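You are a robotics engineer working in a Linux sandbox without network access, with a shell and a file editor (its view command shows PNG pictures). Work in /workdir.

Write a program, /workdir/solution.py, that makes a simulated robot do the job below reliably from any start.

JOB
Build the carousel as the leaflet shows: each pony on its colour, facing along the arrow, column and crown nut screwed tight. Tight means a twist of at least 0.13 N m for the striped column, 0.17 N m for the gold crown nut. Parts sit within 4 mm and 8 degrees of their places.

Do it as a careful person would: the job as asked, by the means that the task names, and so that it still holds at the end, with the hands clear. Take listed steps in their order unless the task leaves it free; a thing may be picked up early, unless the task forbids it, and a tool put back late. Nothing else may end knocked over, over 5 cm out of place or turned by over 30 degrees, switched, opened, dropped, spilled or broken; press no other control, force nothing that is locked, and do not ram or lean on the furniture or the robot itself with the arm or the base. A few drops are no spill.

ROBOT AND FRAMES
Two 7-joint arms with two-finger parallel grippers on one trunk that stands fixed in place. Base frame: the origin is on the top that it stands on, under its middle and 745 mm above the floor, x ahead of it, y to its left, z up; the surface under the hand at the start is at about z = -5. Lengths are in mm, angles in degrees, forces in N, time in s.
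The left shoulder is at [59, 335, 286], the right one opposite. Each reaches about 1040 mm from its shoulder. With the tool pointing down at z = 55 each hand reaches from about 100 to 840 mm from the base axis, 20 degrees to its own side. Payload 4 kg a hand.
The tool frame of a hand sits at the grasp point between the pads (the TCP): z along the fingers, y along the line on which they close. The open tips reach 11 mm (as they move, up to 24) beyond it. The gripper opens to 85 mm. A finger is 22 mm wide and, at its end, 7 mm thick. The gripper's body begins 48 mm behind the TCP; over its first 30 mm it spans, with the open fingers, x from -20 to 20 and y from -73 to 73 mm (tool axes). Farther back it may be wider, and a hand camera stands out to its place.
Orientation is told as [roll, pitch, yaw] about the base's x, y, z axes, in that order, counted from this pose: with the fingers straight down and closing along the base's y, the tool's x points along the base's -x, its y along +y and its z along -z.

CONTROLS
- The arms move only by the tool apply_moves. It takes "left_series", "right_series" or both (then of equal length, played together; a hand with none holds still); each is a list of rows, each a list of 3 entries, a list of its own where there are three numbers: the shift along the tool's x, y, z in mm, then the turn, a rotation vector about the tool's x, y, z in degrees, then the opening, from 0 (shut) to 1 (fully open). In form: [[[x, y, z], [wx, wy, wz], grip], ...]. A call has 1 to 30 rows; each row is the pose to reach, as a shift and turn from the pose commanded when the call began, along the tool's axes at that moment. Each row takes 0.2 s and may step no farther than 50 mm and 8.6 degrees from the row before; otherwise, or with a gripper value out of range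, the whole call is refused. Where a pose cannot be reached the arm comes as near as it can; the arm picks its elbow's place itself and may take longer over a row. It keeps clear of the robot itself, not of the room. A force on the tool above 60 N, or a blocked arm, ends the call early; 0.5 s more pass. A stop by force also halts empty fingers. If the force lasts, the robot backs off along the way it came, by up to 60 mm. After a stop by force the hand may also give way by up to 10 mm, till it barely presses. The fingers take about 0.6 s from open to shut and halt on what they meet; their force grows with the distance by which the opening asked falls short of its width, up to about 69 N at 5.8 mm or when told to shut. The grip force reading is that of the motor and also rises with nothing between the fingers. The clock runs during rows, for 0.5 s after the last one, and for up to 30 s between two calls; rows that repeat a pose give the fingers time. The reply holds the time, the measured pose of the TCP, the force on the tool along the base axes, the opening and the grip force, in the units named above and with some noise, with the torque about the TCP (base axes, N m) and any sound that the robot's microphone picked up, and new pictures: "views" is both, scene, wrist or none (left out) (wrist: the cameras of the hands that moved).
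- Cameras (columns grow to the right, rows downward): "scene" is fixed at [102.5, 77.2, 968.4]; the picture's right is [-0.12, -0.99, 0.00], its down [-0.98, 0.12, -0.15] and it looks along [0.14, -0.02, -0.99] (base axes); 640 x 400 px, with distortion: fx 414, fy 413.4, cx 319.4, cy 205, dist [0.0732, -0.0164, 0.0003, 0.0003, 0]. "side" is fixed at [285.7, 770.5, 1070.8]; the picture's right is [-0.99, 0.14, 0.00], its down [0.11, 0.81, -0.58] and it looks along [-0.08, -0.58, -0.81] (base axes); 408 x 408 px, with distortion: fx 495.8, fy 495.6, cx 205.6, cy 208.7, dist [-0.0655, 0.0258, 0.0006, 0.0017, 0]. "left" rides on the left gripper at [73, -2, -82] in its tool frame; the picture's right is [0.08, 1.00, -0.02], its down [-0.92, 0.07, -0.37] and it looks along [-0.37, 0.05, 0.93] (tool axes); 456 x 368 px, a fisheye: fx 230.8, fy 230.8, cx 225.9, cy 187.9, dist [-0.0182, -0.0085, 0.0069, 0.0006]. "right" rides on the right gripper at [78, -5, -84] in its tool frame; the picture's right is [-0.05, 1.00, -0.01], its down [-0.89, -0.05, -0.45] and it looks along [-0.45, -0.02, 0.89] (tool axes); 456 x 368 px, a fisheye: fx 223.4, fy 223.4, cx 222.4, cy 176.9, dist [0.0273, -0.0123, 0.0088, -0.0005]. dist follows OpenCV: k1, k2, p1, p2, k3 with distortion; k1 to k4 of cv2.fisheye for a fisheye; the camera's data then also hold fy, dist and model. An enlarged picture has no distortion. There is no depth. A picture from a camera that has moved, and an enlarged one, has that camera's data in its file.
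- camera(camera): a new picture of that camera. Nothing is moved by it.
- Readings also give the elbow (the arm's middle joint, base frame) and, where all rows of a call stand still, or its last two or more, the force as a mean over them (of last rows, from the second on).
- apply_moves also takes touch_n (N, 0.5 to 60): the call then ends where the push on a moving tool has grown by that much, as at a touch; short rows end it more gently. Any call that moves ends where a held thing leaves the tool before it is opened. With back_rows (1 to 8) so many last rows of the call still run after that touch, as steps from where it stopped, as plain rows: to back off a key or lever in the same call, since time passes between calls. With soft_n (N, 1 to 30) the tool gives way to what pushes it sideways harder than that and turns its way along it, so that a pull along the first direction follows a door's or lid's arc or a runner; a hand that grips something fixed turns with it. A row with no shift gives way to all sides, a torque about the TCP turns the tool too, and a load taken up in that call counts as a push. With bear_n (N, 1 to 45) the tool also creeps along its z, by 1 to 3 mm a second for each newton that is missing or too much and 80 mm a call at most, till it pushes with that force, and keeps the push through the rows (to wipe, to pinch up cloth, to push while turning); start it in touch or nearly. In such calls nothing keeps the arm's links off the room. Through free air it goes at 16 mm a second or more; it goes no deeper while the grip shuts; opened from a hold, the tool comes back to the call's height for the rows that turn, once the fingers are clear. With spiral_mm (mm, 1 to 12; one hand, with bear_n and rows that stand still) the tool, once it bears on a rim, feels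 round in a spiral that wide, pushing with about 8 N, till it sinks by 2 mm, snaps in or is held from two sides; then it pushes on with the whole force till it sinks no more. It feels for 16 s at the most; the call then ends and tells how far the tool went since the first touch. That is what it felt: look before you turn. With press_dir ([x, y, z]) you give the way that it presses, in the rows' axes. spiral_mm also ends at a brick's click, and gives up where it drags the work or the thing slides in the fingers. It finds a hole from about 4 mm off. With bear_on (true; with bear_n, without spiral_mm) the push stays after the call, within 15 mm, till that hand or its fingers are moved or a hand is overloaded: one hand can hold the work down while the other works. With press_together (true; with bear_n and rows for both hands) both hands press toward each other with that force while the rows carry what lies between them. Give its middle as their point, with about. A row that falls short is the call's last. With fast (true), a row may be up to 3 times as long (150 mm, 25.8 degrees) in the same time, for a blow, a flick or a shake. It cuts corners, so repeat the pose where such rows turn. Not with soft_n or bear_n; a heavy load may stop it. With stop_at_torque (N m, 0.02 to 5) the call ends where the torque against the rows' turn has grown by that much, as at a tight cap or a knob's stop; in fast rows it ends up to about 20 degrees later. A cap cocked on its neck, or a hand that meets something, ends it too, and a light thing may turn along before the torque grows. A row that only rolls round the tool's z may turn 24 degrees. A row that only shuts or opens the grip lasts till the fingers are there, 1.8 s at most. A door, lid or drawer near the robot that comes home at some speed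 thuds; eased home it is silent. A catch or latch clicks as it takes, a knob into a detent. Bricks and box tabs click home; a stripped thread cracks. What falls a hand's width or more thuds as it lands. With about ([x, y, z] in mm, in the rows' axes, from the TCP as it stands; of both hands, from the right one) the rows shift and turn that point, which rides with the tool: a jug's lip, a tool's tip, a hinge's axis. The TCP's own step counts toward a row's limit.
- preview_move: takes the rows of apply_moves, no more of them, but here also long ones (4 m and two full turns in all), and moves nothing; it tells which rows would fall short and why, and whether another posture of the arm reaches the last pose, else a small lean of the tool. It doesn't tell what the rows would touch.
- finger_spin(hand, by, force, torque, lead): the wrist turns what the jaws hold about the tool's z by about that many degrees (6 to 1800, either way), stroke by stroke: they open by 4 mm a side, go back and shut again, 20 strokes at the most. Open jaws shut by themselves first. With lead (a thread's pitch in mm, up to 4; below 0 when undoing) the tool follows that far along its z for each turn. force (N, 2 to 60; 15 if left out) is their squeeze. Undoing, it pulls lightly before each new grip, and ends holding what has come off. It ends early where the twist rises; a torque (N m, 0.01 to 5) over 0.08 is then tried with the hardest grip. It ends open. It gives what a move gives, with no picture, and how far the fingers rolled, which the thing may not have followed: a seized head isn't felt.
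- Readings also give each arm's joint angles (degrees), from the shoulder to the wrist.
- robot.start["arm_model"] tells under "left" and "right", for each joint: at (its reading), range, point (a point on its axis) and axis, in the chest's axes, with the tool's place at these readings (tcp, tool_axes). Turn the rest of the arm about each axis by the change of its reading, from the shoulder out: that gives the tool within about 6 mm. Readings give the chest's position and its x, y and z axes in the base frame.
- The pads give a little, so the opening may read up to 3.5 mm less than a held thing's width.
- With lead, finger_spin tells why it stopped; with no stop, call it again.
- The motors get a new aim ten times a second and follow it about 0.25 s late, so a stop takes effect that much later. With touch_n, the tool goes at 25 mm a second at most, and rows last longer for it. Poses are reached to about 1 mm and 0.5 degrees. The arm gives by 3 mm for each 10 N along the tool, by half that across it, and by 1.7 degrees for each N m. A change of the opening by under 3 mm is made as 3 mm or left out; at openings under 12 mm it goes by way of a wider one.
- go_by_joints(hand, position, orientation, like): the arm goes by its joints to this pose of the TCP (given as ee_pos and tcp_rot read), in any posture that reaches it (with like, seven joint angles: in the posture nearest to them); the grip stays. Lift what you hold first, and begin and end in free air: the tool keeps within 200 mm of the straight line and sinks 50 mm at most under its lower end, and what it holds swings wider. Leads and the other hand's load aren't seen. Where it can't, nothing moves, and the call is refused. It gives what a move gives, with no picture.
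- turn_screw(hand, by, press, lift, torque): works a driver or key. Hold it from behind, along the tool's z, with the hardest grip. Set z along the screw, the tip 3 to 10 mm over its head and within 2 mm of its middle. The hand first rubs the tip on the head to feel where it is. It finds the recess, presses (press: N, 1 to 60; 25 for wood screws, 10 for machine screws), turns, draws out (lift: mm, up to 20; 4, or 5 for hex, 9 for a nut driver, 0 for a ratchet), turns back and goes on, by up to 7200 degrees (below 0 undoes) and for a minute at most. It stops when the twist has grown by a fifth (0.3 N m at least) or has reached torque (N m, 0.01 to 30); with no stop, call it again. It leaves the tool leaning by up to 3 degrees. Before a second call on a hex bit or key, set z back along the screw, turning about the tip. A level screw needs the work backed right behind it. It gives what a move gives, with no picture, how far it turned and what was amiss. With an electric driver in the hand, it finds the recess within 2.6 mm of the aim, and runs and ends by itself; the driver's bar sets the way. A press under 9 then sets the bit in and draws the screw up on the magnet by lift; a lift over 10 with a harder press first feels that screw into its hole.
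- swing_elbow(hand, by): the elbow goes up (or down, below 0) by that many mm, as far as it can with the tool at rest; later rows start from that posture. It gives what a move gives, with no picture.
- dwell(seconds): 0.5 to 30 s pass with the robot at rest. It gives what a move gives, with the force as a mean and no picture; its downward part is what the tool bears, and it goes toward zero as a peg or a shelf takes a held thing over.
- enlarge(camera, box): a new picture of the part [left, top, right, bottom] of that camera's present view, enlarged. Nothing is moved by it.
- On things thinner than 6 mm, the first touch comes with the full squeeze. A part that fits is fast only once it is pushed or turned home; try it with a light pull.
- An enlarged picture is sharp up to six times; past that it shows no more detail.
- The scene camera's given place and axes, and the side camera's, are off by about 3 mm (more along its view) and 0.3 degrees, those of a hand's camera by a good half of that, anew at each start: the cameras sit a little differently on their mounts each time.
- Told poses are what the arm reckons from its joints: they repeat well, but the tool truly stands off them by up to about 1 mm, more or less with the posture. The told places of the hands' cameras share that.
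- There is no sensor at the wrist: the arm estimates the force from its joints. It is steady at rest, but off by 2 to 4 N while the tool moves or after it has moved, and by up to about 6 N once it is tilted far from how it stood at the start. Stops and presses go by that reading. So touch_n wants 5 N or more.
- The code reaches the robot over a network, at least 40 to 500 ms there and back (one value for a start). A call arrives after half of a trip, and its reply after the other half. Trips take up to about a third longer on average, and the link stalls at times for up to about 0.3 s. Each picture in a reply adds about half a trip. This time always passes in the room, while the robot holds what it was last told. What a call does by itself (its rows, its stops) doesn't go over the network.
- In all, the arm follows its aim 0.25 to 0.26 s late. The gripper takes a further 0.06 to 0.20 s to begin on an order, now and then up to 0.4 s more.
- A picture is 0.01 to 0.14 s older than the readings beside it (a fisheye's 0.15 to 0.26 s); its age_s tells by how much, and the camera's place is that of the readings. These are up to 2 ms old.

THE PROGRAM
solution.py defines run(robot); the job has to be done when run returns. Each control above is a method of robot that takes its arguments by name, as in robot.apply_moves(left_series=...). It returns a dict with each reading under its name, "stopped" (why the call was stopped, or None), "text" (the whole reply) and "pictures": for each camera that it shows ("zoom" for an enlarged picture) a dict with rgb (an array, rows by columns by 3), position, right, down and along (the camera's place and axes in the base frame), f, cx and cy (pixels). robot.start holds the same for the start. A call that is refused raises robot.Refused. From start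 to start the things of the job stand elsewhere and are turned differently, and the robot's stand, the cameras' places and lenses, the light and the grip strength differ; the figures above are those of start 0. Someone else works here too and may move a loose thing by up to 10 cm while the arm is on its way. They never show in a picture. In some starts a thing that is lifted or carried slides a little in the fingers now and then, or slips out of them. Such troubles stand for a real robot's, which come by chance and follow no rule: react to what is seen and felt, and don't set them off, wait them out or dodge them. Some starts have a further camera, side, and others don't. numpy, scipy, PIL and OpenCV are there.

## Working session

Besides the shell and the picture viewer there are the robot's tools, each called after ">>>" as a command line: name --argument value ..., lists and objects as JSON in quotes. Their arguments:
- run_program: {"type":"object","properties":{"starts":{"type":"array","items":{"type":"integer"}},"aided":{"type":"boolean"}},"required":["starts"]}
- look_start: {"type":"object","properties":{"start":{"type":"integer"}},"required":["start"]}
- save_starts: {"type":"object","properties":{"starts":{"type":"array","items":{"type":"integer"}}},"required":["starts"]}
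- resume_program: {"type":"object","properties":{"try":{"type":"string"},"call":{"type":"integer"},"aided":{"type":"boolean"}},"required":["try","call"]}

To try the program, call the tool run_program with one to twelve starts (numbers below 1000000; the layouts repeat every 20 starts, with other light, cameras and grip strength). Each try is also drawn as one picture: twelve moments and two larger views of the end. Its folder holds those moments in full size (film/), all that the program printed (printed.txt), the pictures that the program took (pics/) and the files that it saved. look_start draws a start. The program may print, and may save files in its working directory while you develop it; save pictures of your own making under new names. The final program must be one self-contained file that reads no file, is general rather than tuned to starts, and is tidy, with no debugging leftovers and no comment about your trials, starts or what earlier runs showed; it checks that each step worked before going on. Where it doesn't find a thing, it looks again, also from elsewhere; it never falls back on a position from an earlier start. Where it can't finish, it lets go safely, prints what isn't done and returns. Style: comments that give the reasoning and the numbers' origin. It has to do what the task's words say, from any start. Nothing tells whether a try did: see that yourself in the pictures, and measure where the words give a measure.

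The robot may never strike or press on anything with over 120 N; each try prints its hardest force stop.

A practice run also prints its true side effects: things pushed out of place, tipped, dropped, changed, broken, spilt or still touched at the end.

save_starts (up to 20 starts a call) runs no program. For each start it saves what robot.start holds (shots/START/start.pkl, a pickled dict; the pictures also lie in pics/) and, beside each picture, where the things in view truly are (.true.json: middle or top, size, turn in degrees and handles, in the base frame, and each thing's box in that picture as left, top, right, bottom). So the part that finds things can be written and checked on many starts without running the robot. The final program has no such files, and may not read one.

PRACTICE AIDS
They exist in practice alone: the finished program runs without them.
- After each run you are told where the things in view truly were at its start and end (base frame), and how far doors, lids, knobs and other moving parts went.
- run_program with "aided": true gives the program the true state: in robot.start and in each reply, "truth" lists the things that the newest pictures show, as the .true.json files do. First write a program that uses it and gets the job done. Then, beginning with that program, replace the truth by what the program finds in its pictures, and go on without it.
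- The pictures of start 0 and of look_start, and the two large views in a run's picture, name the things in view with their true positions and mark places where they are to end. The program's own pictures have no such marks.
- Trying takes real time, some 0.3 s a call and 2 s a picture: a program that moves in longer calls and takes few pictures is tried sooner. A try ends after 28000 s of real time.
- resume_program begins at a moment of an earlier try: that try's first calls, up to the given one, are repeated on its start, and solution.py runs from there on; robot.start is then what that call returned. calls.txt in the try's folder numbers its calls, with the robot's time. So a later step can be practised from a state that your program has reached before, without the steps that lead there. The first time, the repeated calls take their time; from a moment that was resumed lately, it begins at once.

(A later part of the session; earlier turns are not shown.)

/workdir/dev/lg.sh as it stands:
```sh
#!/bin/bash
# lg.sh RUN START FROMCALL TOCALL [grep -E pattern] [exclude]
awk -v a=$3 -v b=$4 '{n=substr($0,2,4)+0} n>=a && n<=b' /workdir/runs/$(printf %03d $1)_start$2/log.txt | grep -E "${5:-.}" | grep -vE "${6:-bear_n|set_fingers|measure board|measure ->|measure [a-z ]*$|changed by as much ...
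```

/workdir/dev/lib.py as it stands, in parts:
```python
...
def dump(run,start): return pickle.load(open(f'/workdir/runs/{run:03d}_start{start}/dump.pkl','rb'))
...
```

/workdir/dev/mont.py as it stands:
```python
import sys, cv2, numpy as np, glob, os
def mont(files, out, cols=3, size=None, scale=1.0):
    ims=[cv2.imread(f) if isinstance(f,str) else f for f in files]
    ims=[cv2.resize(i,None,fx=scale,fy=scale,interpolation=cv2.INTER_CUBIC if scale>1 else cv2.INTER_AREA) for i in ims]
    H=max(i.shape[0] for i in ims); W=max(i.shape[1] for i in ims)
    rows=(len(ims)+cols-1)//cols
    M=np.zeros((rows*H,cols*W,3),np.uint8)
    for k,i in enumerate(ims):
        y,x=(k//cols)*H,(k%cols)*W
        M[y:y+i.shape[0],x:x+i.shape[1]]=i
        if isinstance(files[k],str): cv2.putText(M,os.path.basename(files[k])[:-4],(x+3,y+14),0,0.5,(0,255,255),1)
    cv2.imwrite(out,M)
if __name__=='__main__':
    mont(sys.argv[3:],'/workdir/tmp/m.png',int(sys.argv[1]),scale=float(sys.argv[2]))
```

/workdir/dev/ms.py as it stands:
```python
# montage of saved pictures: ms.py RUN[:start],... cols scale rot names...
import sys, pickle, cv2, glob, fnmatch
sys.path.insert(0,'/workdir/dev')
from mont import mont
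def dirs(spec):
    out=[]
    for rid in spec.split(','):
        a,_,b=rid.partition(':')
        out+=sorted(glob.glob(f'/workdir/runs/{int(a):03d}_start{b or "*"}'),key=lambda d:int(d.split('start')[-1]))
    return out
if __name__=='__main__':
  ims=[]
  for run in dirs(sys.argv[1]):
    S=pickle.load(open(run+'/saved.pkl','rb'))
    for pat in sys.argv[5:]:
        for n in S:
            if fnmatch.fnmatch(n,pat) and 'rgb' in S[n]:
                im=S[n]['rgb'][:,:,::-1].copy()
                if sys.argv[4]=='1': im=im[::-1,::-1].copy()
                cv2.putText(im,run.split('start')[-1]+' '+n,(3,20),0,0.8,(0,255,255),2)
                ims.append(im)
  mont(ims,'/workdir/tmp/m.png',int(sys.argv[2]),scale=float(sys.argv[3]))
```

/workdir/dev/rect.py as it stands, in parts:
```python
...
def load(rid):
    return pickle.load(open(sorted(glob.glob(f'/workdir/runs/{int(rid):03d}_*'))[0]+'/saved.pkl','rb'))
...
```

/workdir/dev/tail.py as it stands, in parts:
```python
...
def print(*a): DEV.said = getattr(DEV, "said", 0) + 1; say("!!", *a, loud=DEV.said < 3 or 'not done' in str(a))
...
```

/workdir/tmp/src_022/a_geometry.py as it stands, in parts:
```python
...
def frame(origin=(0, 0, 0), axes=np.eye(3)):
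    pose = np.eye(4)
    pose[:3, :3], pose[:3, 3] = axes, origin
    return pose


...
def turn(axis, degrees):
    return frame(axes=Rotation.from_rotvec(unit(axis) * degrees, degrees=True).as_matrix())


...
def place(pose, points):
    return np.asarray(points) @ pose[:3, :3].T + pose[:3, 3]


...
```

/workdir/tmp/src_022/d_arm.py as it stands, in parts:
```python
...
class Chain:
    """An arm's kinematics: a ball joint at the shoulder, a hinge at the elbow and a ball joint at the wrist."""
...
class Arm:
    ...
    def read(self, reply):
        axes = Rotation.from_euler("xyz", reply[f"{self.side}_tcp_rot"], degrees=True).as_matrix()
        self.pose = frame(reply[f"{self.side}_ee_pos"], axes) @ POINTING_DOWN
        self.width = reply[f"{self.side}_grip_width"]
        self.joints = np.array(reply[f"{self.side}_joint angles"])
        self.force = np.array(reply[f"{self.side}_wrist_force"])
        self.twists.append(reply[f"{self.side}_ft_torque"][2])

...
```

View /workdir/tmp/m.png

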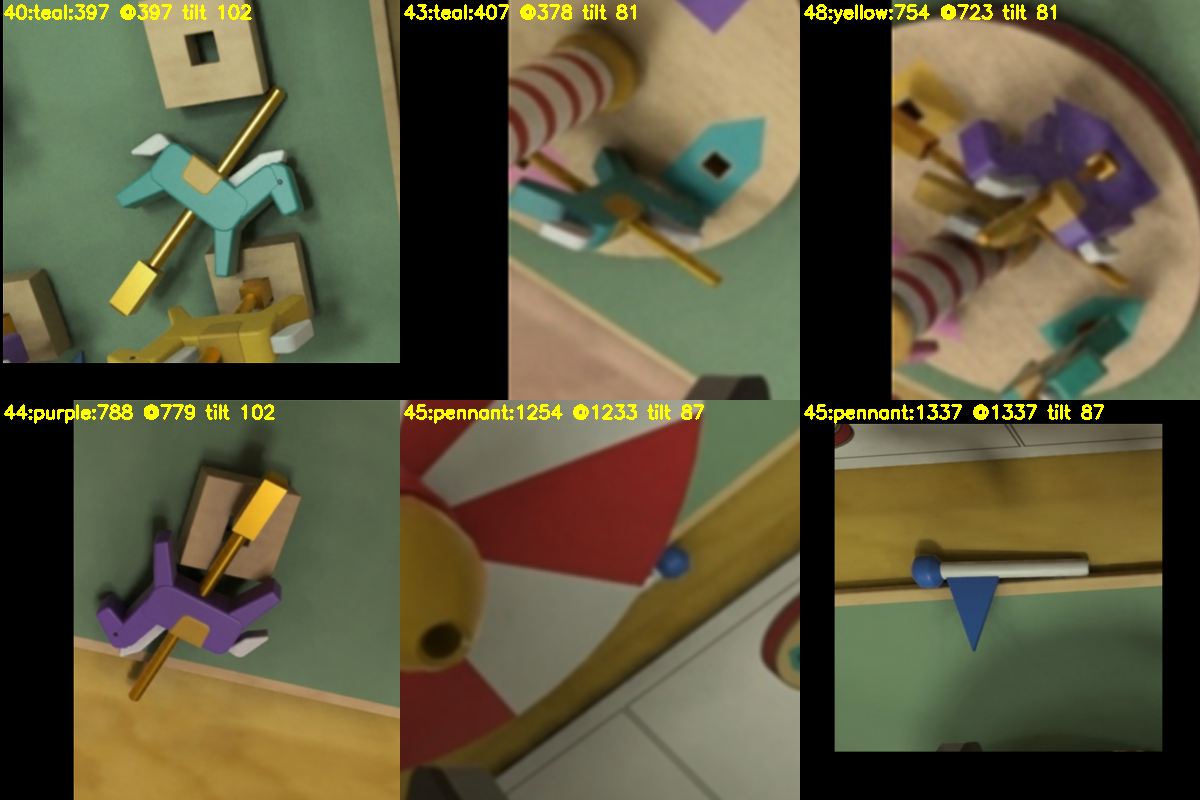

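```bash
cd /workdir; python3 dev/why.py 22 40 "teal pony"; python3 dev/why.py 22 45 pennant;  W=190 dev/lg.sh 22 45 1225 1340 | tail -50
```

```text
ends on board [[-222.    8.   22.]
 [-291.  -57.    1.]
 [-271.    2.   21.]] world [244. 325.  12.]
(4, ('body:yellow pony', 'fing:yellow pony')) 4
(10, ('body:yellow pony', 'fing:yellow pony')) 4
(15, ('body:yellow pony', 'fing:yellow pony')) 8
(57, ('body:yellow pony', 'fing:yellow pony')) 2
(4, ('body:purple pony', 'body:yellow pony', 'fing:yellow pony')) 4
(10, ('body:purple pony', 'body:yellow pony', 'fing:yellow pony')) 4
(10, ('body:purple pony', 'fing:purple pony', 'fing:yellow pony')) 3
(15, ('body:purple pony', 'body:yellow pony', 'fing:yellow pony')) 2
(52, ('fing:board', 'body:yellow pony', 'fing:yellow pony')) 2
(57, ('fing:board', 'body:yellow pony', 'fing:yellow pony')) 1
(57, ('ik', 'body:yellow pony', 'fing:yellow pony')) 2
(15, ('ik', 'fing:board', 'body:yellow pony', 'fing:yellow pony')) 2
(52, ('ik', 'fing:board', 'body:yellow pony', 'fing:yellow pony')) 1
(57, ('fing:board', 'body:pink pony', 'body:yellow pony', 'fing:yellow pony')) 1
ends on board [[ -3. 142.  -3.]
 [-67. 144.  -2.]
 [-46. 118.  11.]] world [444. -28.   2.]
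(4, ('fing:board',)) 6
(9, ('fing:board',)) 4
(22, ('fing:board',)) 8
(53, ('fing:board',)) 17
(4, ('fing:board', 'fing:surr')) 6
(9, ('fing:board', 'fing:surr')) 4
(22, ('fing:board', 'fing:surr')) 2
(29.5, ('fing:board', 'body:canopy')) 2
(29.5, ('fing:board', 'body:surr')) 2
(53, ('fing:board', 'body:canopy')) 2
(53, ('fing:board', 'body:surr')) 4
(29.5, ('fing:board', 'body:canopy', 'fing:surr')) 1
(29.5, ('fing:board', 'body:surr', 'fing:surr')) 2
(53, ('fing:board', 'body:purple pony', 'body:canopy')) 3
1283 !! the fingers missed the pennant
1284 swing -> right [305.7 -7.6 228.2] yaw 180.0 lean 179.8 q [52. 18. -1. 101. 0. 62. 127.] like [53. 18. -0. 100. 0. 62. 127.]
1290 fit#267 measure canopy m=0.80 [299.5 -67.5 99.7] yaw -121.8 lean 0.2 | err [-0.4 -0.5 -0.2] yaw 60 tilt 0
1291 swing -> right [179.4 -34. 165.5] yaw 135.2 lean 179.9 q [65. 13. -4. 121. 1. 46. 66.] like [68. 13. -0. 121. 0. 45. 67.]
1296 fit#269 measure platform m=0.60 [299.3 -67. 20.4] yaw -122.4 lean 1.0 | err [-0.7 -0.1 0.2] yaw -0 tilt 0
1296 spot -> platform m=0.41 [298.9 -67. 20.9] yaw -122.3 lean 0.7| err [-1.1 -0.1 0.7] yaw -0 tilt 0
1296 fit#270 measure platform m=0.60 [299.3 -67. 20.4] yaw -122.4 lean 1.0 | err [-0.7 -0.1 0.2] yaw -0 tilt 0
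1296 spot -> platform m=0.38 [299.4 -66.7 20.8] yaw -122.2 lean 1.1| err [-0.6 0.2 0.6] yaw -0 tilt 0
1296 fit#271 measure platform m=0.60 [299.3 -67. 20.4] yaw -122.4 lean 1.0 | err [-0.7 -0.1 0.2] yaw -0 tilt 0
1296 advance pennant
1297 swing -> right [453.8 34. 122.5] yaw -180.0 lean 179.7 q [41. 41. -3. 82. 2. 57. 136.] like [43. 41. -0. 83. 0. 57. 137.]
1303 fit#273 measure pennant m=0.51 [480.4 123.2 9.1] yaw 1.0 lean 88.3 | err [47.4 120.9 6.4] yaw 180 tilt 87
1303 spot -> pennant m=0.58 [482.5 144.5 4.8] yaw 2.9 lean 91.3| err [50.4 142.7 1.2] yaw -178 tilt 87
1303 fit#274 measure pennant m=0.48 [470.9 131.5 24.9] yaw 1.4 lean 88.9 | err [38.1 129.3 22.4] yaw -180 tilt 87
1303 spot -> pennant m=0.57 [483.4 127.3 3.8] yaw -0.0 lean 86.5| err [49.8 124.9 2.6] yaw 179 tilt 87
1303 fit#275 measure pennant m=0.48 [470.4 131.4 25.8] yaw 0.0 lean 87.1 | err [36.9 129. 23.4] yaw 179 tilt 87
1303 fit#276 measure pennant m=0.26 [453. 120.5 54.2] yaw -0.6 lean 98.1 | err [20.1 118.6 55.1] yaw 178 tilt 87
1303 fit#277 measure pennant m=0.39 [465.4 128.4 35.1] yaw 4.1 lean 80.6 | err [27.5 127. 44.2] yaw -177 tilt 87
1303 fit#278 measure pennant m=0.22 [457.1 121.1 47.1] yaw -177.7 lean 92.3 | err [3.4 118.3 38.4] yaw 1 tilt 87
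1303 fit#279 measure pennant m=0.06 [483.1 119.8 99.] yaw -58.0 lean 123.9 | err [27.7 119.4 84.1] yaw 121 tilt 87
1303 misfit -> pennant [-257.4 52.4 -153.2] yaw 123.1 lean 88.3
1303 plan -> None
1303 plan -> right h29.5 tool [470.6 92.5 23.5] yaw 1.1 lean 161.7 to board tool [379.1 -377.2 18.1] yaw 62.7 lean 158.4 cpu 158
1306 swing -> right [470. 92.6 121.7] yaw 1.4 lean 161.8 q [54. 41. 1. 86. 20. 44. -66.] like [53. 41. -0. 86. 21. 43. -66.]
1309 fit#281 sight pennant m=0.13 [485.5 122.7 9.1] yaw 2.0 lean 88.3 | err [53. 120.7 6.4] yaw -179 tilt 87
1309 fit#282 sight pennant m=0.35 [489.7 109.6 9.2] yaw 2.3 lean 88.3 | err [57.3 107.6 6.4] yaw -179 tilt 87
1310 !! the pennant is not where it was
1311 swing -> right [292.2 -6.4 228.] yaw -0.1 lean 179.9 q [54. 17. -1. 102. 0. 61. -54.] like [54. 17. -0. 102. -0. 61. -54.]
1317 fit#283 measure canopy m=0.78 [299.8 -67.4 99.7] yaw -121.8 lean 0.1 | err [-0.2 -0.4 -0.1] yaw 60 tilt 0
1318 swing -> right [418. -32.5 164.9] yaw 44.7 lean 179.8 q [40. 30. 0. 95. -0. 56. 5.] like [40. 29. -0. 95. -0. 56. 5.]
1323 fit#285 measure platform m=0.60 [299.3 -67.1 21.1] yaw -122.3 lean 0.7 | err [-0.7 -0.1 0.9] yaw -0 tilt 0
1323 spot -> platform m=0.26 [299.2 -67.2 20.8] yaw -84.1 lean 1.2| err [-0.9 -0.2 0.6] yaw 38 tilt 0
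1323 spot -> platform m=0.06 [253.5 -123.2 18.8] yaw -123.9 lean 6.7| err [-46.8 -56.5 -1.4] yaw -2 tilt 0
1323 advance pennant
1324 swing -> right [428.9 33.3 97.5] yaw -0.0 lean 179.9 q [45. 41. 1. 88. -1. 51. -44.] like [45. 41. -0. 89. -0. 51. -45.]
1329 fit#287 measure pennant m=0.32 [487.1 115. -1.8] yaw 2.3 lean 87.6 | err [54.7 113.1 -3.7] yaw -179 tilt 87
1329 spot -> pennant m=0.52 [486.2 139.6 -1.7] yaw 88.2 lean 4.3| err [43.8 179.7 25.4] yaw -93 tilt 87
1329 fit#288 measure pennant m=0.31 [484.1 153.1 -21.5] yaw 88.8 lean 4.7 | err [41.8 193.2 5.6] yaw -92 tilt 87
1329 spot -> pennant m=0.40 [488.2 97.2 2.4] yaw 1.8 lean 87.0| err [53.6 156. 0.9] yaw -179 tilt 87
1329 fit#289 measure pennant m=0.33 [488.2 96.4 3.1] yaw 1.5 lean 85.4 | err [53.6 155. 3.3] yaw -179 tilt 87
1329 fit#290 measure pennant m=0.05 [518.8 138.7 65.3] yaw -0.9 lean 104.5 | err [86. 137.1 56.8] yaw 178 tilt 87
1329 fit#291 measure pennant m=0.04 [520.6 119. 59.9] yaw -179.6 lean 99.9 | err [64.2 116.9 52.1] yaw -1 tilt 87
1329 fit#292 measure pennant m=0.00 [546.8 125. 31.1] yaw -39.6 lean 99.2 | err [91.7 122.4 24.] yaw 139 tilt 87
1329 fit#293 measure pennant m=0.06 [526.5 109.7 55.5] yaw -39.6 lean 99.3 | err [71.8 106.7 50.] yaw 139 tilt 87
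1331 spot -> pennant m=0.75 [452.3 -59.6 -6.4] yaw 179.9 lean 88.1| err [-1.5 -1.2 -2.2] yaw -1 tilt 87
1337 fit#294 measure pennant m=0.84 [454.2 -57.7 -4.2] yaw -179.0 lean 88.1 | err [-0.7 0.6 -0.7] yaw -0 tilt 87
1337 misfit -> pennant [-90. 126.4 -167.2] yaw -57.0 lean 88.1
1337 plan -> None
1337 !! no hand gets at the pennant
1338 swing -> right [292.1 -126.9 228.9] yaw 0.1 lean 179.8 q [39. 6. -2. 116. 0. 58. -41.] like [41. 6. -0. 116. -0. 58. -41.]
```

```bash
cd /workdir; W=250 dev/lg.sh 22 44 330 375 | tail -22; W=250 dev/lg.sh 22 44 763 812 | tail -30;  grep -h REFUSED runs/02[12]_start*/log.txt | sed 's/  */ /g' | cut -c1-330 | head -30
```

```text
353 fit#67 sight teal pony m=0.82 [391.8 -1.6 6.8] yaw -10.5 lean 89.6 | err [0.1 0.7 -0.8] yaw -0 tilt 90
357 put 
359 REFUSED go_by_joints it found no way there; nothing moved {'position': array([273., 156., 167.]), 'orientation': array([-0., 55., -8.]), 'like': array([44., 61., -0., 57., -41., 100., 135.])} [11. 16. -0. 131. -62. 37. -59.]
360 swing -> right [361.6 82. 194.6] yaw 35.9 lean 132.4 q [26. 38. -2. 94. -51. 67. 37.] like [27. 38. -0. 94. -52. 68. 38.]
361 swing -> right [272.1 157. 166.7] yaw 171.7 lean 125.0 q [43. 61. -3. 57. -39. 99. 133.] like [44. 61. -0. 57. -41. 100. 135.]
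364 fit#68 check_load teal pony m=0.38 [252.2 159.8 35.4] yaw -98.0 lean 0.6 | err [-0.6 0.8 -1.1] yaw -0 tilt 0
364 fit#69 check_load teal pony m=0.32 [256. 160.6 37.] yaw -97.4 lean 2.5 | err [0.8 1.2 0.4] yaw 1 tilt 0
364 fit#70 check_load teal pony m=0.37 [252.3 159.9 35.4] yaw -98.3 lean 0.7 | err [-0.5 0.8 -1.2] yaw -0 tilt 0
364 fit#71 check_load teal pony m=0.23 [218.3 163.4 43.5] yaw -95.8 lean 25.3 | err [-12.9 2. 2.] yaw 2 tilt 0
364 fit#72 check_load teal pony m=0.21 [224. 154.1 30.1] yaw -92.6 lean 18.0 | err [-13.4 -1.8 -9.] yaw 5 tilt 0
364 fit#73 check_load teal pony m=0.30 [239.7 164. 38.7] yaw -102.8 lean 11.5 | err [-3.7 2.2 1.1] yaw -5 tilt 0
364 fit#74 check_load teal pony m=0.22 [214.6 153. 38.4] yaw -84.7 lean 25.2 | err [-16.7 -2.2 -3.] yaw 13 tilt 0
364 fit#75 check_load teal pony m=0.25 [240.1 164.3 39.4] yaw -100.2 lean 12.2 | err [-2.7 2.1 1.7] yaw -2 tilt 0
364 fit#76 aim board m=0.75 [288.5 -106.8 2.9] yaw -98.1 lean 0.0 | err [0.5 -0.8 1.1] yaw -0 tilt 0
364 fit#77 aim board m=0.75 [288.6 -106.8 2.9] yaw -98.1 lean 0.0 | err [0.6 -0.8 1.1] yaw -0 tilt 0
368 sl [-0.1 -0.5 -11.6] [273.9 156.7 102.4] yaw 171.7 lean 124.9 F [0. 1.5 1.8] T 0.35 w 4.9
370 advance teal pony
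372 stopped: stopped (right hand): the force on the tool passed its limit at 78 N (the readings are from after the stop); t
372 swing -> right [493.3 -121.2 317.6] yaw 120.3 lean 143.3 q [7. 40. -2. 59. -27. 105. 113.] like [-10. 28. -2. 69. -20. 100. 107.]
372 swing -> right [493.3 -121.2 317.6] yaw 120.3 lean 143.3 q [7. 40. -2. 59. -27. 105. 113.] like [-60. -5. 0. 98. -0. 87. 90.]
372 !! stopped (right hand): the force on the tool passed its limit at 78 N (the readings are from after the stop); the commanded pose is now the measured one
373 swing -> right [355. -110.9 121.8] yaw 135.0 lean 179.7 q [36. 23. 0. 117. -0. 40. 99.] like [37. 23. -0. 117. -0. 40. 98.]
782 REFUSED go_by_joints it found no way there; nothing moved {'position': array([174., 97., 58.]), 'orientation': array([18., -30., -65.]), 'like': array([109., 52., 26., 92., 11., 59., 23.])} [101. 48. 19. 90. 11. 60. 6.]
784 REFUSED go_by_joints it found no way there; nothing moved {'position': array([163., 93., 63.]), 'orientation': array([0., -47., -19.]), 'like': array([124., 59., 36., 94., 13., 57., 54.])} [91. 34. 21. 93. 16. 66. 18.]
785 swing -> right [217.9 81.5 112.1] yaw 125.1 lean 142.8 q [106. 46. 26. 93. 17. 62. 35.] like [107. 46. 28. 94. 15. 62. 36.]
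785 REFUSED go_by_joints it found no way there; nothing moved {'position': array([163., 93., 63.]), 'orientation': array([0., -47., -19.]), 'like': array([124., 59., 36., 94., 13., 57., 54.])} [106. 46. 26. 93. 17. 62. 35.]
787 REFUSED go_by_joints it found no way there; nothing moved {'position': array([163., 93., 63.]), 'orientation': array([0., -47., -19.]), 'like': array([124., 59., 36., 94., 13., 57., 54.])} [99. 34. 29. 96. 22. 66. 46.]
787 REFUSED go_by_joints it found no way there; nothing moved {'position': array([228., 81., 130.]), 'orientation': array([7., -41., -38.]), 'like': array([111., 46., 32., 95., 18., 61., 50.])} [99. 34. 29. 96. 22. 66. 46.]
788 !! it found no way there; nothing moved
789 swing -> right [324.9 4.5 122.2] yaw 89.9 lean 179.8 q [51. 29. -1. 106. 1. 45. 37.] like [52. 29. -0. 106. -0. 45. 38.]
795 fit#149 measure platform m=0.70 [270. -104.9 24.] yaw -98.9 lean 0.2 | err [-0. 0.1 -0.3] yaw 0 tilt 0
795 advance purple pony
796 swing -> right [245.5 29.6 113.8] yaw 45.1 lean 179.9 q [63. 28. 0. 111. -0. 42. -17.] like [63. 28. 0. 111. -0. 42. -18.]
801 fit#151 measure purple pony m=0.73 [261.6 58.1 25.9] yaw 69.6 lean 101.9 | err [0.2 0.1 -0.8] yaw -0 tilt 102
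801 misfit -> purple pony [159.8 84.1 19.9] yaw -11.5 lean 101.9
801 plan -> None
801 plan -> right h90 tool [160.6 92.9 23.7] yaw -19.0 lean 123.1 to board tool [259.2 60.5 106.7] yaw -14.9 lean 135.0 cpu 117
803 swing -> right [157. 79.7 62.9] yaw 15.9 lean 153.0 q [99. 46. 12. 95. 14. 58. -85.] like [98. 46. 12. 95. 14. 58. -85.]
803 REFUSED go_by_joints it found no way there; nothing moved {'position': array([161., 93., 92.]), 'orientation': array([0., 57., 161.]), 'like': array([120., 59., 24., 89., 29., 70., -139.])} [99. 46. 12. 95. 14. 58. -85.]
803 REFUSED go_by_joints it found no way there; nothing moved {'position': array([162., 79., 66.]), 'orientation': array([22., 36., -176.]), 'like': array([109., 52., 18., 92., 21., 64., -112.])} [99. 46. 12. 95. 14. 58. -85.]
804 swing -> right [160.1 77.8 61.9] yaw 10.4 lean 145.8 q [104. 49. 15. 93. 17. 62. -98.] like [104. 49. 15. 94. 17. 61. -98.]
804 REFUSED go_by_joints it found no way there; nothing moved {'position': array([162., 79., 66.]), 'orientation': array([22., 36., -176.]), 'like': array([109., 52., 18., 92., 21., 64., -112.])} [104. 49. 15. 93. 17. 62. -98.]
806 REFUSED go_by_joints it found no way there; nothing moved {'position': array([161., 93., 62.]), 'orientation': array([0., 57., 161.]), 'like': array([119., 62., 23., 89., 29., 68., -141.])} [94. 34. 19. 97. 23. 67. -84.]
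806 REFUSED go_by_joints it found no way there; nothing moved {'position': array([216., 74., 119.]), 'orientation': array([20., 41., -180.]), 'like': array([107., 48., 21., 93., 26., 67., -112.])} [94. 34. 19. 97. 23. 67. -84.]
807 swing -> right [243.4 58. 149.9] yaw 5.8 lean 140.1 q [100. 41. 20. 95. 24. 67. -98.] like [100. 41. 20. 95. 24. 67. -98.]
807 REFUSED go_by_joints it found no way there; nothing moved {'position': array([216., 74., 119.]), 'orientation': array([20., 41., -180.]), 'like': array([107., 48., 21., 93., 26., 67., -112.])} [100. 41. 20. 95. 24. 67. -98.]
809 REFUSED go_by_joints it found no way there; nothing moved {'position': array([161., 93., 62.]), 'orientation': array([0., 57., 161.]), 'like': array([119., 62., 23., 89., 29., 68., -141.])} [94. 32. 22. 95. 28. 70. -88.]
809 REFUSED go_by_joints it found no way there; nothing moved {'position': array([236., 79., 143.]), 'orientation': array([18., 45., 177.]), 'like': array([106., 47., 22., 92., 28., 69., -114.])} [94. 32. 22. 95. 28. 70. -88.]
810 swing -> right [274.1 59.2 184.4] yaw 1.8 lean 136.1 q [101. 40. 23. 93. 28. 69. -101.] like [100. 39. 22. 93. 28. 70. -101.]
810 REFUSED go_by_joints it found no way there; nothing moved {'position': array([236., 79., 143.]), 'orientation': array([18., 45., 177.]), 'like': array([106., 47., 22., 92., 28., 69., -114.])} [101. 40. 23. 93. 28. 69. -101.]
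811 !! it found no way there; nothing moved
812 swing -> right [205.6 -40.4 121.6] yaw 0.1 lean 179.9 q [64. 19. 1. 125. -0. 36. -63.] like [63. 19. -0. 124. 0. 36. -63.]
[1575 2116.3] REFUSED go_by_joints it found no way there; nothing moved {'position': array([304., 94., 248.]), 'orientation': array([ 0., 61., 25.]), 'like': array([ 14., 40., 0., 92., -34., 101., 152.])} [ -9. 9. 4. 112. -24. 75. -48.]
[ 662 1213.8] REFUSED go_by_joints it found no way there; nothing moved {'position': array([311., -42., 256.]), 'orientation': array([ 0., 62., 40.]), 'like': array([ 23., 39., 0., 93., -52., 89., 139.])} [ 4. 3. 3. 118. -13. 82. -26.]
[ 38 86.6] REFUSED go_by_joints it found no way there; nothing moved {'position': array([ 253., -150., 307.]), 'orientation': array([ 0., 68., -166.]), 'like': array([ 124., 53., 51., 78., 29., 76., -108.])} [87. 34. 22. 84. 16. 76. 21.]
[ 39 90.8] REFUSED go_by_joints it found no way there; nothing moved {'position': array([ 253., -150., 307.]), 'orientation': array([ 0., 68., -166.]), 'like': array([ 124., 53., 51., 78., 29., 76., -108.])} [106. 43. 37. 81. 22. 76. -43.]
[ 39 90.8] REFUSED go_by_joints it found no way there; nothing moved {'position': array([ 284., -126., 265.]), 'orientation': array([-42., 44., 150.]), 'like': array([115., 48., 44., 80., 26., 76., -75.])} [106. 43. 37. 81. 22. 76. -43.]
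[ 39 90.8] REFUSED go_by_joints it found no way there; nothing moved {'position': array([ 294., -111., 252.]), 'orientation': array([-46., 29., 141.]), 'like': array([110., 46., 40., 80., 24., 76., -59.])} [106. 43. 37. 81. 22. 76. -43.]
[ 41 93.3] REFUSED go_by_joints it found no way there; nothing moved {'position': array([ 253., -150., 217.]), 'orientation': array([ 0., 68., -166.]), 'like': array([ 123., 60., 48., 82., 27., 70., -116.])} [104. 36. 38. 89. 27. 72. -41.]
[ 41 93.3] REFUSED go_by_joints it found no way there; nothing moved {'position': array([ 303., -105., 239.]), 'orientation': array([-42., 44., 151.]), 'like': array([113., 48., 43., 85., 27., 71., -78.])} [104. 36. 38. 89. 27. 72. -41.]
[ 42 95.4] REFUSED go_by_joints it found no way there; nothing moved {'position': array([ 303., -105., 239.]), 'orientation': array([-42., 44., 151.]), 'like': array([113., 48., 43., 85., 27., 71., -78.])} [110. 43. 42. 87. 26. 71. -59.]
[ 44 97.7] REFUSED go_by_joints it found no way there; nothing moved {'position': array([ 253., -150., 127.]), 'orientation': array([ 0., 68., -166.]), 'like': array([ 121., 69., 44., 82., 26., 65., -123.])} [109. 37. 44. 93. 30. 68. -57.]
[ 44 97.7] REFUSED go_by_joints it found no way there; nothing moved {'position': array([ 305., -108., 207.]), 'orientation': array([-38., 51., 156.]), 'like': array([115., 53., 44., 88., 28., 66., -90.])} [109. 37. 44. 93. 30. 68. -57.]
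[ 44 97.7] REFUSED go_by_joints it found no way there; nothing moved {'position': array([329., -76., 244.]), 'orientation': array([-44., 40., 148.]), 'like': array([112., 45., 44., 91., 29., 67., -74.])} [109. 37. 44. 93. 30. 68. -57.]
[ 111 220.0] REFUSED go_by_joints it found no way there; nothing moved {'position': array([402., -10., 69.]), 'orientation': array([ -0., 58., -128.]), 'like': array([ 72., 63., 0., 77., 45., 83., -148.])} [ 66. 25. 12. 130. 100. 15. 47.]
[ 111 220.0] REFUSED go_by_joints it found no way there; nothing moved {'position': array([491., -33., 133.]), 'orientation': array([-52., 3., 105.]), 'like': array([ 69., 44., 6., 104., 73., 49., -50.])} [ 66. 25. 12. 130. 100. 15. 47.]
[ 105 290.5] REFUSED go_by_joints it found no way there; nothing moved {'position': array([424., 28., 75.]), 'orientation': array([ -0., 58., -96.]), 'like': array([ 59., 71., 0., 54., 32., 104., -149.])} [ 47. 35. -43. 94. 34. 66. 54.]
[ 141 357.6] REFUSED go_by_joints it found no way there; nothing moved {'position': array([424., -71., 76.]), 'orientation': array([ 0., 48., 61.]), 'like': array([ 23., 53., 0., 92., -58., 60., 138.])} [ 24. 44. -1. 116. -96. 38. -28.]
[ 819 1163.4] REFUSED go_by_joints it found no way there; nothing moved {'position': array([349., -15., 262.]), 'orientation': array([ 0., 62., 42.]), 'like': array([ 18., 40., 0., 89., -50., 92., 138.])} [ 25. 4. 12. 120. -34. 42. -109.]
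[ 65 190.3] REFUSED go_by_joints it found no way there; nothing moved {'position': array([ 344., -140., 105.]), 'orientation': array([ 0., 58., 92.]), 'like': array([ 56., 49., 27., 126., -122., 70., 160.])} [ 60. 22. 1. 106. -10. 50. -105.]
[ 418 695.1] REFUSED go_by_joints it found no way there; nothing moved {'position': array([315., 169., 133.]), 'orientation': array([ 0., 55., -169.]), 'like': array([ 71., 48., -27., 106., 90., 72., -146.])} [ 66. 17. -7. 102. 34. 80. 52.]
[ 509 978.1] REFUSED go_by_joints it found no way there; nothing moved {'position': array([261., 154., 162.]), 'orientation': array([-0., 55., 9.]), 'like': array([ 7., 44., -14., 101., -16., 86., 157.])} [ 25. 36. -0. 94. -16. 82. -22.]
[ 642 1251.3] REFUSED go_by_joints it found no way there; nothing moved {'position': array([261., 152., 133.]), 'orientation': array([ 0., 55., 10.]), 'like': array([ 8., 47., -14., 102., -16., 82., 158.])} [ 24. 40. -1. 94. -16. 78. -22.]
[ 788 1500.3] REFUSED go_by_joints it found no way there; nothing moved {'position': array([247., 171., 106.]), 'orientation': array([ 47., 30., -105.]), 'like': array([105., 49., 12., 104., 66., 51., -90.])} [ 81. 43. -15. 104. 65. 58. -38.]
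[ 789 1503.1] REFUSED go_by_joints it found no way there; nothing moved {'position': array([247., 171., 106.]), 'orientation': array([ 47., 30., -105.]), 'like': array([105., 49., 12., 104., 66., 51., -90.])} [ 93. 46. -2. 104. 66. 55. -65.]
[ 790 1505.1] REFUSED go_by_joints it found no way there; nothing moved {'position': array([247., 171., 106.]), 'orientation': array([ 47., 30., -105.]), 'like': array([105., 49., 12., 104., 66., 51., -90.])} [ 99. 47. 4. 104. 66. 53. -78.]
[ 792 1508.9] REFUSED go_by_joints it found no way there; nothing moved {'position': array([206., 234., 127.]), 'orientation': array([ -0., 70., -157.]), 'like': array([ 127., 61., 35., 102., 72., 42., -151.])} [ 92. 29. 6. 116. 69. 51. -69.]
[ 792 1508.9] REFUSED go_by_joints it found no way there; nothing moved {'position': array([274., 156., 145.]), 'orientation': array([ 41., 45., -117.]), 'like': array([ 109., 45., 20., 109., 71., 47., -110.])} [ 92. 29. 6. 116. 69. 51. -69.]
[ 793 1511.9] REFUSED go_by_joints it found no way there; nothing moved {'position': array([274., 156., 145.]), 'orientation': array([ 41., 45., -117.]), 'like': array([ 109., 45., 20., 109., 71., 47., -110.])} [100. 37. 12. 113. 71. 49. -90.]
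[ 795 1515.2] REFUSED go_by_joints it found no way there; nothing moved {'position': array([206., 234., 127.]), 'orientation': array([ -0., 70., -157.]), 'like': array([ 127., 61., 35., 102., 72., 42., -151.])} [ 96. 24. 14. 120. 73. 48. -83.]
[ 796 1518.4] REFUSED go_by_joints it found no way there; nothing moved {'position': array([206., 234., 127.]), 'orientation': array([ -0., 70., -157.]), 'like': array([ 127., 61., 35., 102., 72., 42., -151.])} [ 110. 42. 23. 111. 73. 46. -117.]
[ 796 1518.4] REFUSED go_by_joints it found no way there; nothing moved {'position': array([250., 196., 144.]), 'orientation': array([ 25., 62., -135.]), 'like': array([ 119., 52., 29., 107., 72., 44., -134.])} [ 110. 42. 23. 111. 73. 46. -117.]
```

```bash
cd /workdir; ls runs/022_start44 | grep -v '^f[0-9]' ; ls runs/022_start44/film; sed -n '365,373p;803,807p' runs/022_start44/calls.txt | cut -c1-300; cat dev/lib.py
```

```text
calls.txt
dump.pkl
film
film.png
log.txt
pics
printed.txt
solution.py
00_0s.png
01_78s.png
02_113s.png
03_190s.png
04_300s.png
05_463s.png
06_641s.png
07_888s.png
08_1101s.png
09_1373s.png
10_1606s.png
11_1948s.png
365 781.1 s apply_moves
366 782.2 s apply_moves
367 783.3 s apply_moves
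368 788.9 s apply_moves
369 790.2 s apply_moves
370 792.1 s apply_moves
371 794.1 s apply_moves
372 796.7 s go_by_joints
373 801.5 s go_by_joints
803 1648.5 s go_by_joints
804 1651.1 s go_by_joints
805 1652.6 s apply_moves
806 1654.8 s apply_moves
807 1657.5 s go_by_joints
import os; os.environ["OMP_NUM_THREADS"]=os.environ["OPENBLAS_NUM_THREADS"]="1"
import sys,glob,pickle,time,json
sys.path.insert(0,'/workdir/dev')
from mont import mont
from ms import dirs
for _f in sorted(glob.glob('/workdir/src/*.py')): exec(compile(open(_f).read(),_f,'exec'))
np.set_printoptions(precision=2,suppress=True,linewidth=200)
def data(spec='9,10'):
    return {int(d.split('start')[-1]):pickle.load(open(d+'/saved.pkl','rb')) for d in dirs(spec)}
def TR(S,key):
    for p in S.values():
        for t in p.get('truth') or p.get('readings',{}).get('truth',[]):
            if key in t['name']: return t
def sizes(S):
    sx=TR(S,'board')['size'][0]/660; sz=TR(S,'column')['size'][2]/130
    return np.array([sx,sx,sz])
def mkview(p,off=(0,0,0)):
    if p.get('tool') is None: return View(p)
    return View(p,p['tool'][:3,:3]@np.array(off,float),[Thing('hand',gripper_shape(round(p['width'])),p['tool'])])
def overlay(view,things,text='',k=2,others=(),gain=1.0,spacing=1.0):
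    im=cv2.resize(np.clip(view.rgb[:,:,::-1]*gain,0,255).astype(np.uint8),None,fx=k,fy=k,interpolation=cv2.INTER_CUBIC)
    for th in things:
        P,N,col,_=th.outline(view,spacing,[o for o in others if o.name!=th.name])
        if not len(P): continue
        w=max(0.3,0.7*view.grain(P.mean(0))); off,ev=edges_across(view,P,N,col,3*w+1); E=(ev*np.exp(-0.5*(off/w)**2)).max(1)
        for (u,v),e in zip((view.pixels(P)+0.5)*k-0.5,E):
            cv2.circle(im,(int(u*8),int(v*8)),8,(255,255,0) if e>0.5 else (0,0,255),-1,cv2.LINE_AA,3)
    cv2.putText(im,text,(3,int(12*k)),0,0.45*k,(0,255,255),max(1,int(k)))
    return im
def truepose(S,key,shape):
    t=TR(S,key); sz=sizes(S)
    mid=(shape.corners.min(0)+shape.corners.max(0))/2*sz
    return upright(t['centre'],t['yaw'])@frame(-mid)
def dump(run,start): return pickle.load(open(f'/workdir/runs/{run:03d}_start{start}/dump.pkl','rb'))
def dview(p):
    p=dict(p,rgb=cv2.imdecode(p['rgb'],1))
    return View(p,p['offset'],[Thing('hand',gripper_shape(round(p['width'])),p['tool'])] if p['tool'] is not None else [])
class FakeRobot:
    class Refused(Exception): pass
    def __init__(s,start): s.start=pickle.load(open(f'/workdir/shots/{start%20}/start.pkl','rb'))
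def fakejob(start,st):
    j=Job(FakeRobot(start)); j.poses,j.size,j.built=dict(st['poses']),st['size'],list(st['built']); return j
```

View /workdir/start0/pics/000_side.png

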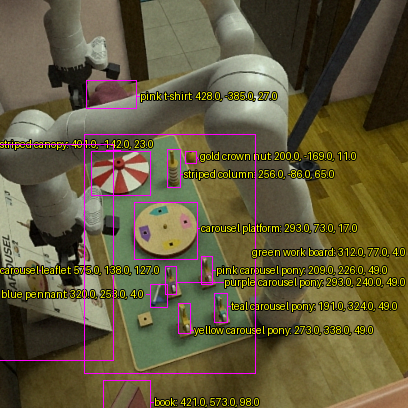

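```bash
cd /workdir; cat > tmp/t1.py <<'E'
exec(open('/workdir/dev/lib.py').read())
S=dump(22,44)['states']; st=S['start']
for side in ('right','left'):
    c=Chain(st,side); print(side,c.shoulder,c.upper,c.fore,c.hand,c.signs,c.low,c.high)
c=Chain(st,'right')
def pts(c,q):
    link=np.eye(4); out=[]
    for i,(p,a,an) in enumerate(zip(c.points,c.axes,q)):
        if i in (1,3,5): out.append(place(link,p))
        link=link@frame(p)@turn(a,an)@frame(-p)
    return np.array(out+[(link@c.tool)[:3,3]])
for q in ([99,46,12,95,14,58,-85],[104,49,15,93,17,62,-98],[109,52,18,92,21,64,-112],[120,59,24,89,29,70,-139],[106,47,22,92,28,69,-114],[101,40,23,93,28,69,-101],[7,40,-2,59,-27,105,113],[43,61,-3,57,-39,99,133]):
    print(q,pts(c,q)[1:].round().tolist())
print(st['chest position'],st['chest axes'],st['right_elbow'],st['right_joint angles'], pts(c,st['right_joint angles']).round())
E
python3 tmp/t1.py
```

```text
right [  59.9 -329.9  285.8] 420.75916148619575 314.4047439052604 309.5011342386333 [ 1.  1. -1.  1. -1.  1. -1.] [-175. -126. -175.   20. -175. -117. -175.] [175. 126. 175. 145. 175. 117. 175.]
left [ 59.9 330.1 285.8] 420.79266208543703 314.3044691545982 309.50000026230884 [-1.  1.  1.  1.  1.  1.  1.] [-175. -126. -175.   20. -175. -117. -175.] [175. 126. 175. 145. 175. 117. 175.]
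[99, 46, 12, 95, 14, 58, -85] [[18.0, -29.0, 577.0], [46.0, 172.0, 337.0], [152.0, 81.0, 61.0]]
[104, 49, 15, 93, 17, 62, -98] [[-12.0, -19.0, 561.0], [16.0, 181.0, 320.0], [156.0, 79.0, 63.0]]
[109, 52, 18, 92, 21, 64, -112] [[-43.0, -13.0, 543.0], [-15.0, 183.0, 299.0], [162.0, 82.0, 66.0]]
[120, 59, 24, 89, 29, 70, -139] [[-116.0, -13.0, 500.0], [-87.0, 181.0, 255.0], [160.0, 99.0, 87.0]]
[106, 47, 22, 92, 28, 69, -114] [[-20.0, -31.0, 571.0], [35.0, 185.0, 349.0], [236.0, 76.0, 140.0]]
[101, 40, 23, 93, 28, 69, -101] [[14.0, -61.0, 607.0], [88.0, 170.0, 406.0], [274.0, 64.0, 183.0]]
[7, 40, -2, 59, -27, 105, 113] [[329.0, -302.0, 608.0], [635.0, -249.0, 559.0], [495.0, -127.0, 312.0]]
[43, 61, -3, 57, -39, 99, 133] [[333.0, -83.0, 490.0], [522.0, 121.0, 343.0], [271.0, 156.0, 165.0]]
[-0.1, 0.1, 285.8] [[1.0, 0.0, 0.0], [0.0, 1.0, 0.0], [0.0, 0.0, 1.0]] [203.9, -306.1, 680.9] [12.6, 19.6, 49.1, 88.9, -15.0, 78.2, -142.1] [[  61. -335.  286.]
 [ 204. -305.  681.]
 [ 450. -489.  616.]
 [ 451. -490.  306.]]
```

View /workdir/runs/022_start44/film.png

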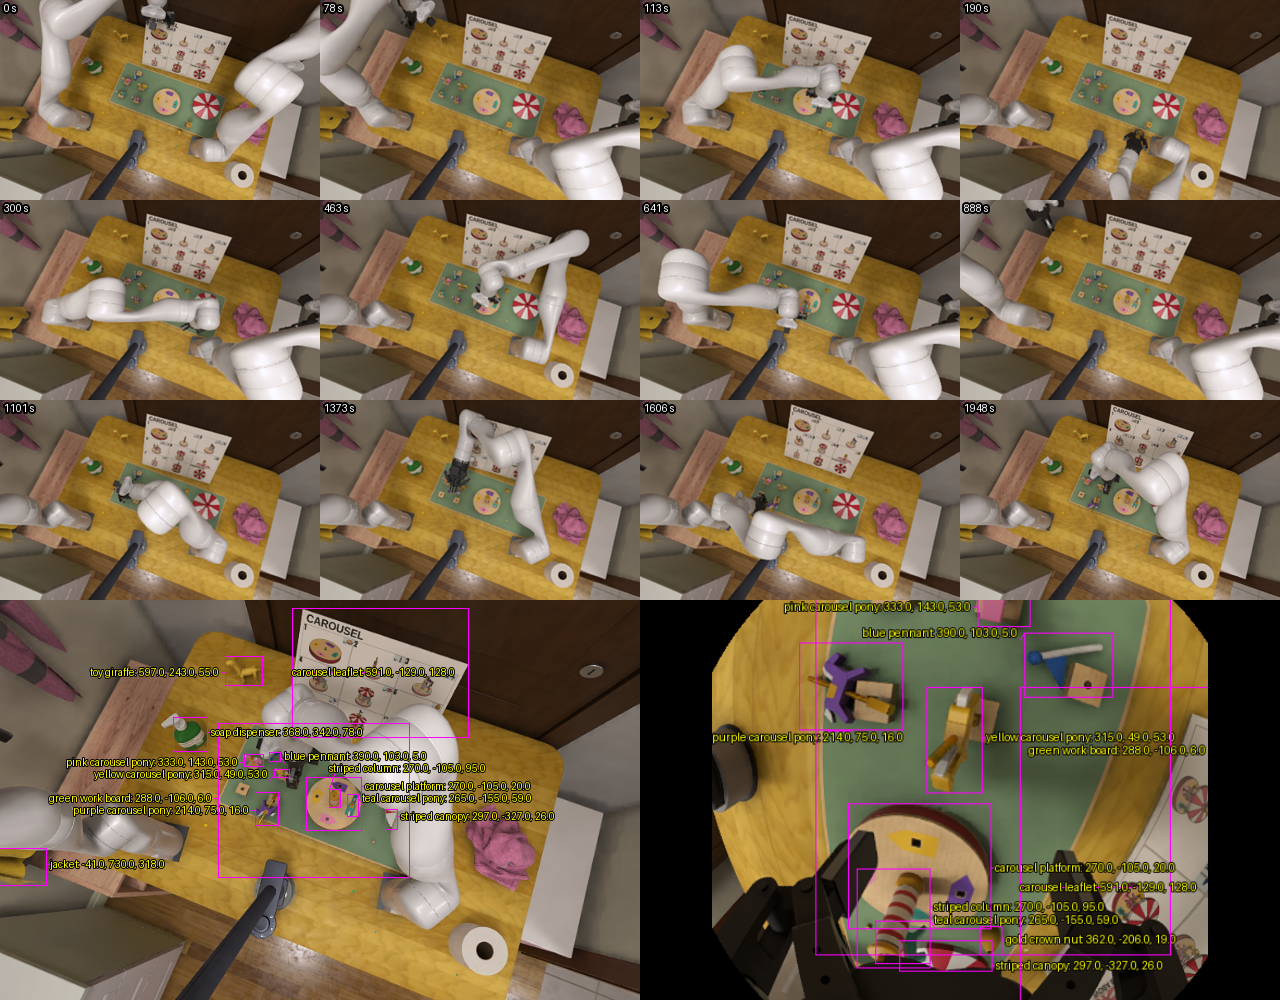

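```bash
cd /workdir; cat > tmp/t1.py <<'E'
exec(open('/workdir/dev/lib.py').read())
D=dump(22,44)['views']; last=None
for k in sorted(D):
    for t in D[k]['truth'] or []:
        if 'leaflet' in t['name'] and t['centre']!=last: last=t['centre']; print(k,t['centre'],t['yaw'],t['size'],t['tilt'])
        if 'board' in t['name'] and k<5: print(t)
for s in range(20):
    st=pickle.load(open(f'shots/{s}/start.pkl','rb'))
    if 'side' in st['pictures']: print(s,st['pictures']['side']['position'],st['pictures']['scene']['position'])
E
python3 tmp/t1.py; python3 - <<'E'
import sys; sys.path.insert(0,'/workdir/dev')
from mont import mont
import cv2,glob
fs=sorted(glob.glob('/workdir/shots/*/pics/*side.png'),key=lambda f:int(f.split('/')[3]))
ims=[]
for f in fs:
    im=cv2.imread(f); cv2.putText(im,f.split('/')[3],(5,25),0,.8,(0,255,255),2); ims.append(im)
mont(ims[:8],'/workdir/tmp/m.png',4,scale=0.9)
E
```

```text
12 [548.0, -125.0, 128.0] -95.0 [420.0, 193.0, 265.0] 0
769 [591.0, -129.0, 128.0] -98.0 [420.0, 193.0, 265.0] 0
0 [ 285.7  770.5 1070.8] [102.5  77.2 968.4]
1 [-125.   387.7  806.1] [ 141.7 -143.8  988.5]
2 [ 344.5 -639.8  673.8] [ 86.3 159.3 985.8]
3 [395.6 744.2 650.8] [-126.4 -116.2 1315.3]
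4 [466.5 612.8 628. ] [  25.3 -127.1 1062.3]
5 [ -581.3 -1038.9  1105.9] [102.8 -63.6 988.1]
6 [396.9 591.8 716.1] [-14.3 -83.2 982.4]
7 [-239.   487.9 1120.2] [   2.7 -224.3  966.5]
8 [ 338.7 -701.4  641.6] [ 23.  135.5 960.6]
9 [ 351.9 -655.3  638.4] [-194.5  358.4  811.8]
10 [314.8 714.8 766.5] [-99.2  20.1 806.8]
11 [-541.6 -997.5 1092.8] [  88.9   25.3 1035.5]
12 [-202.  -616.2 1172.6] [  28.3  -17.1 1030.1]
13 [-458.7  192.  1089.9] [ 157.7 -276.4 1002.7]
14 [ 141.9 -726.4  708. ] [  34.4   75.4 1017.3]
15 [372.6 649.4 776.2] [  12.    65.6 1013.3]
16 [ 375.5 -719.4  599.9] [ -3.8  24.1 983.7]
17 [440.2 562.1 805.7] [ 73.5 -40.6 991.6]
18 [262.8 677.5 619.3] [-25.3  19.8 972.8]
19 [-350.3  335.   725.2] [-165.9  266.9 1297.8]
```

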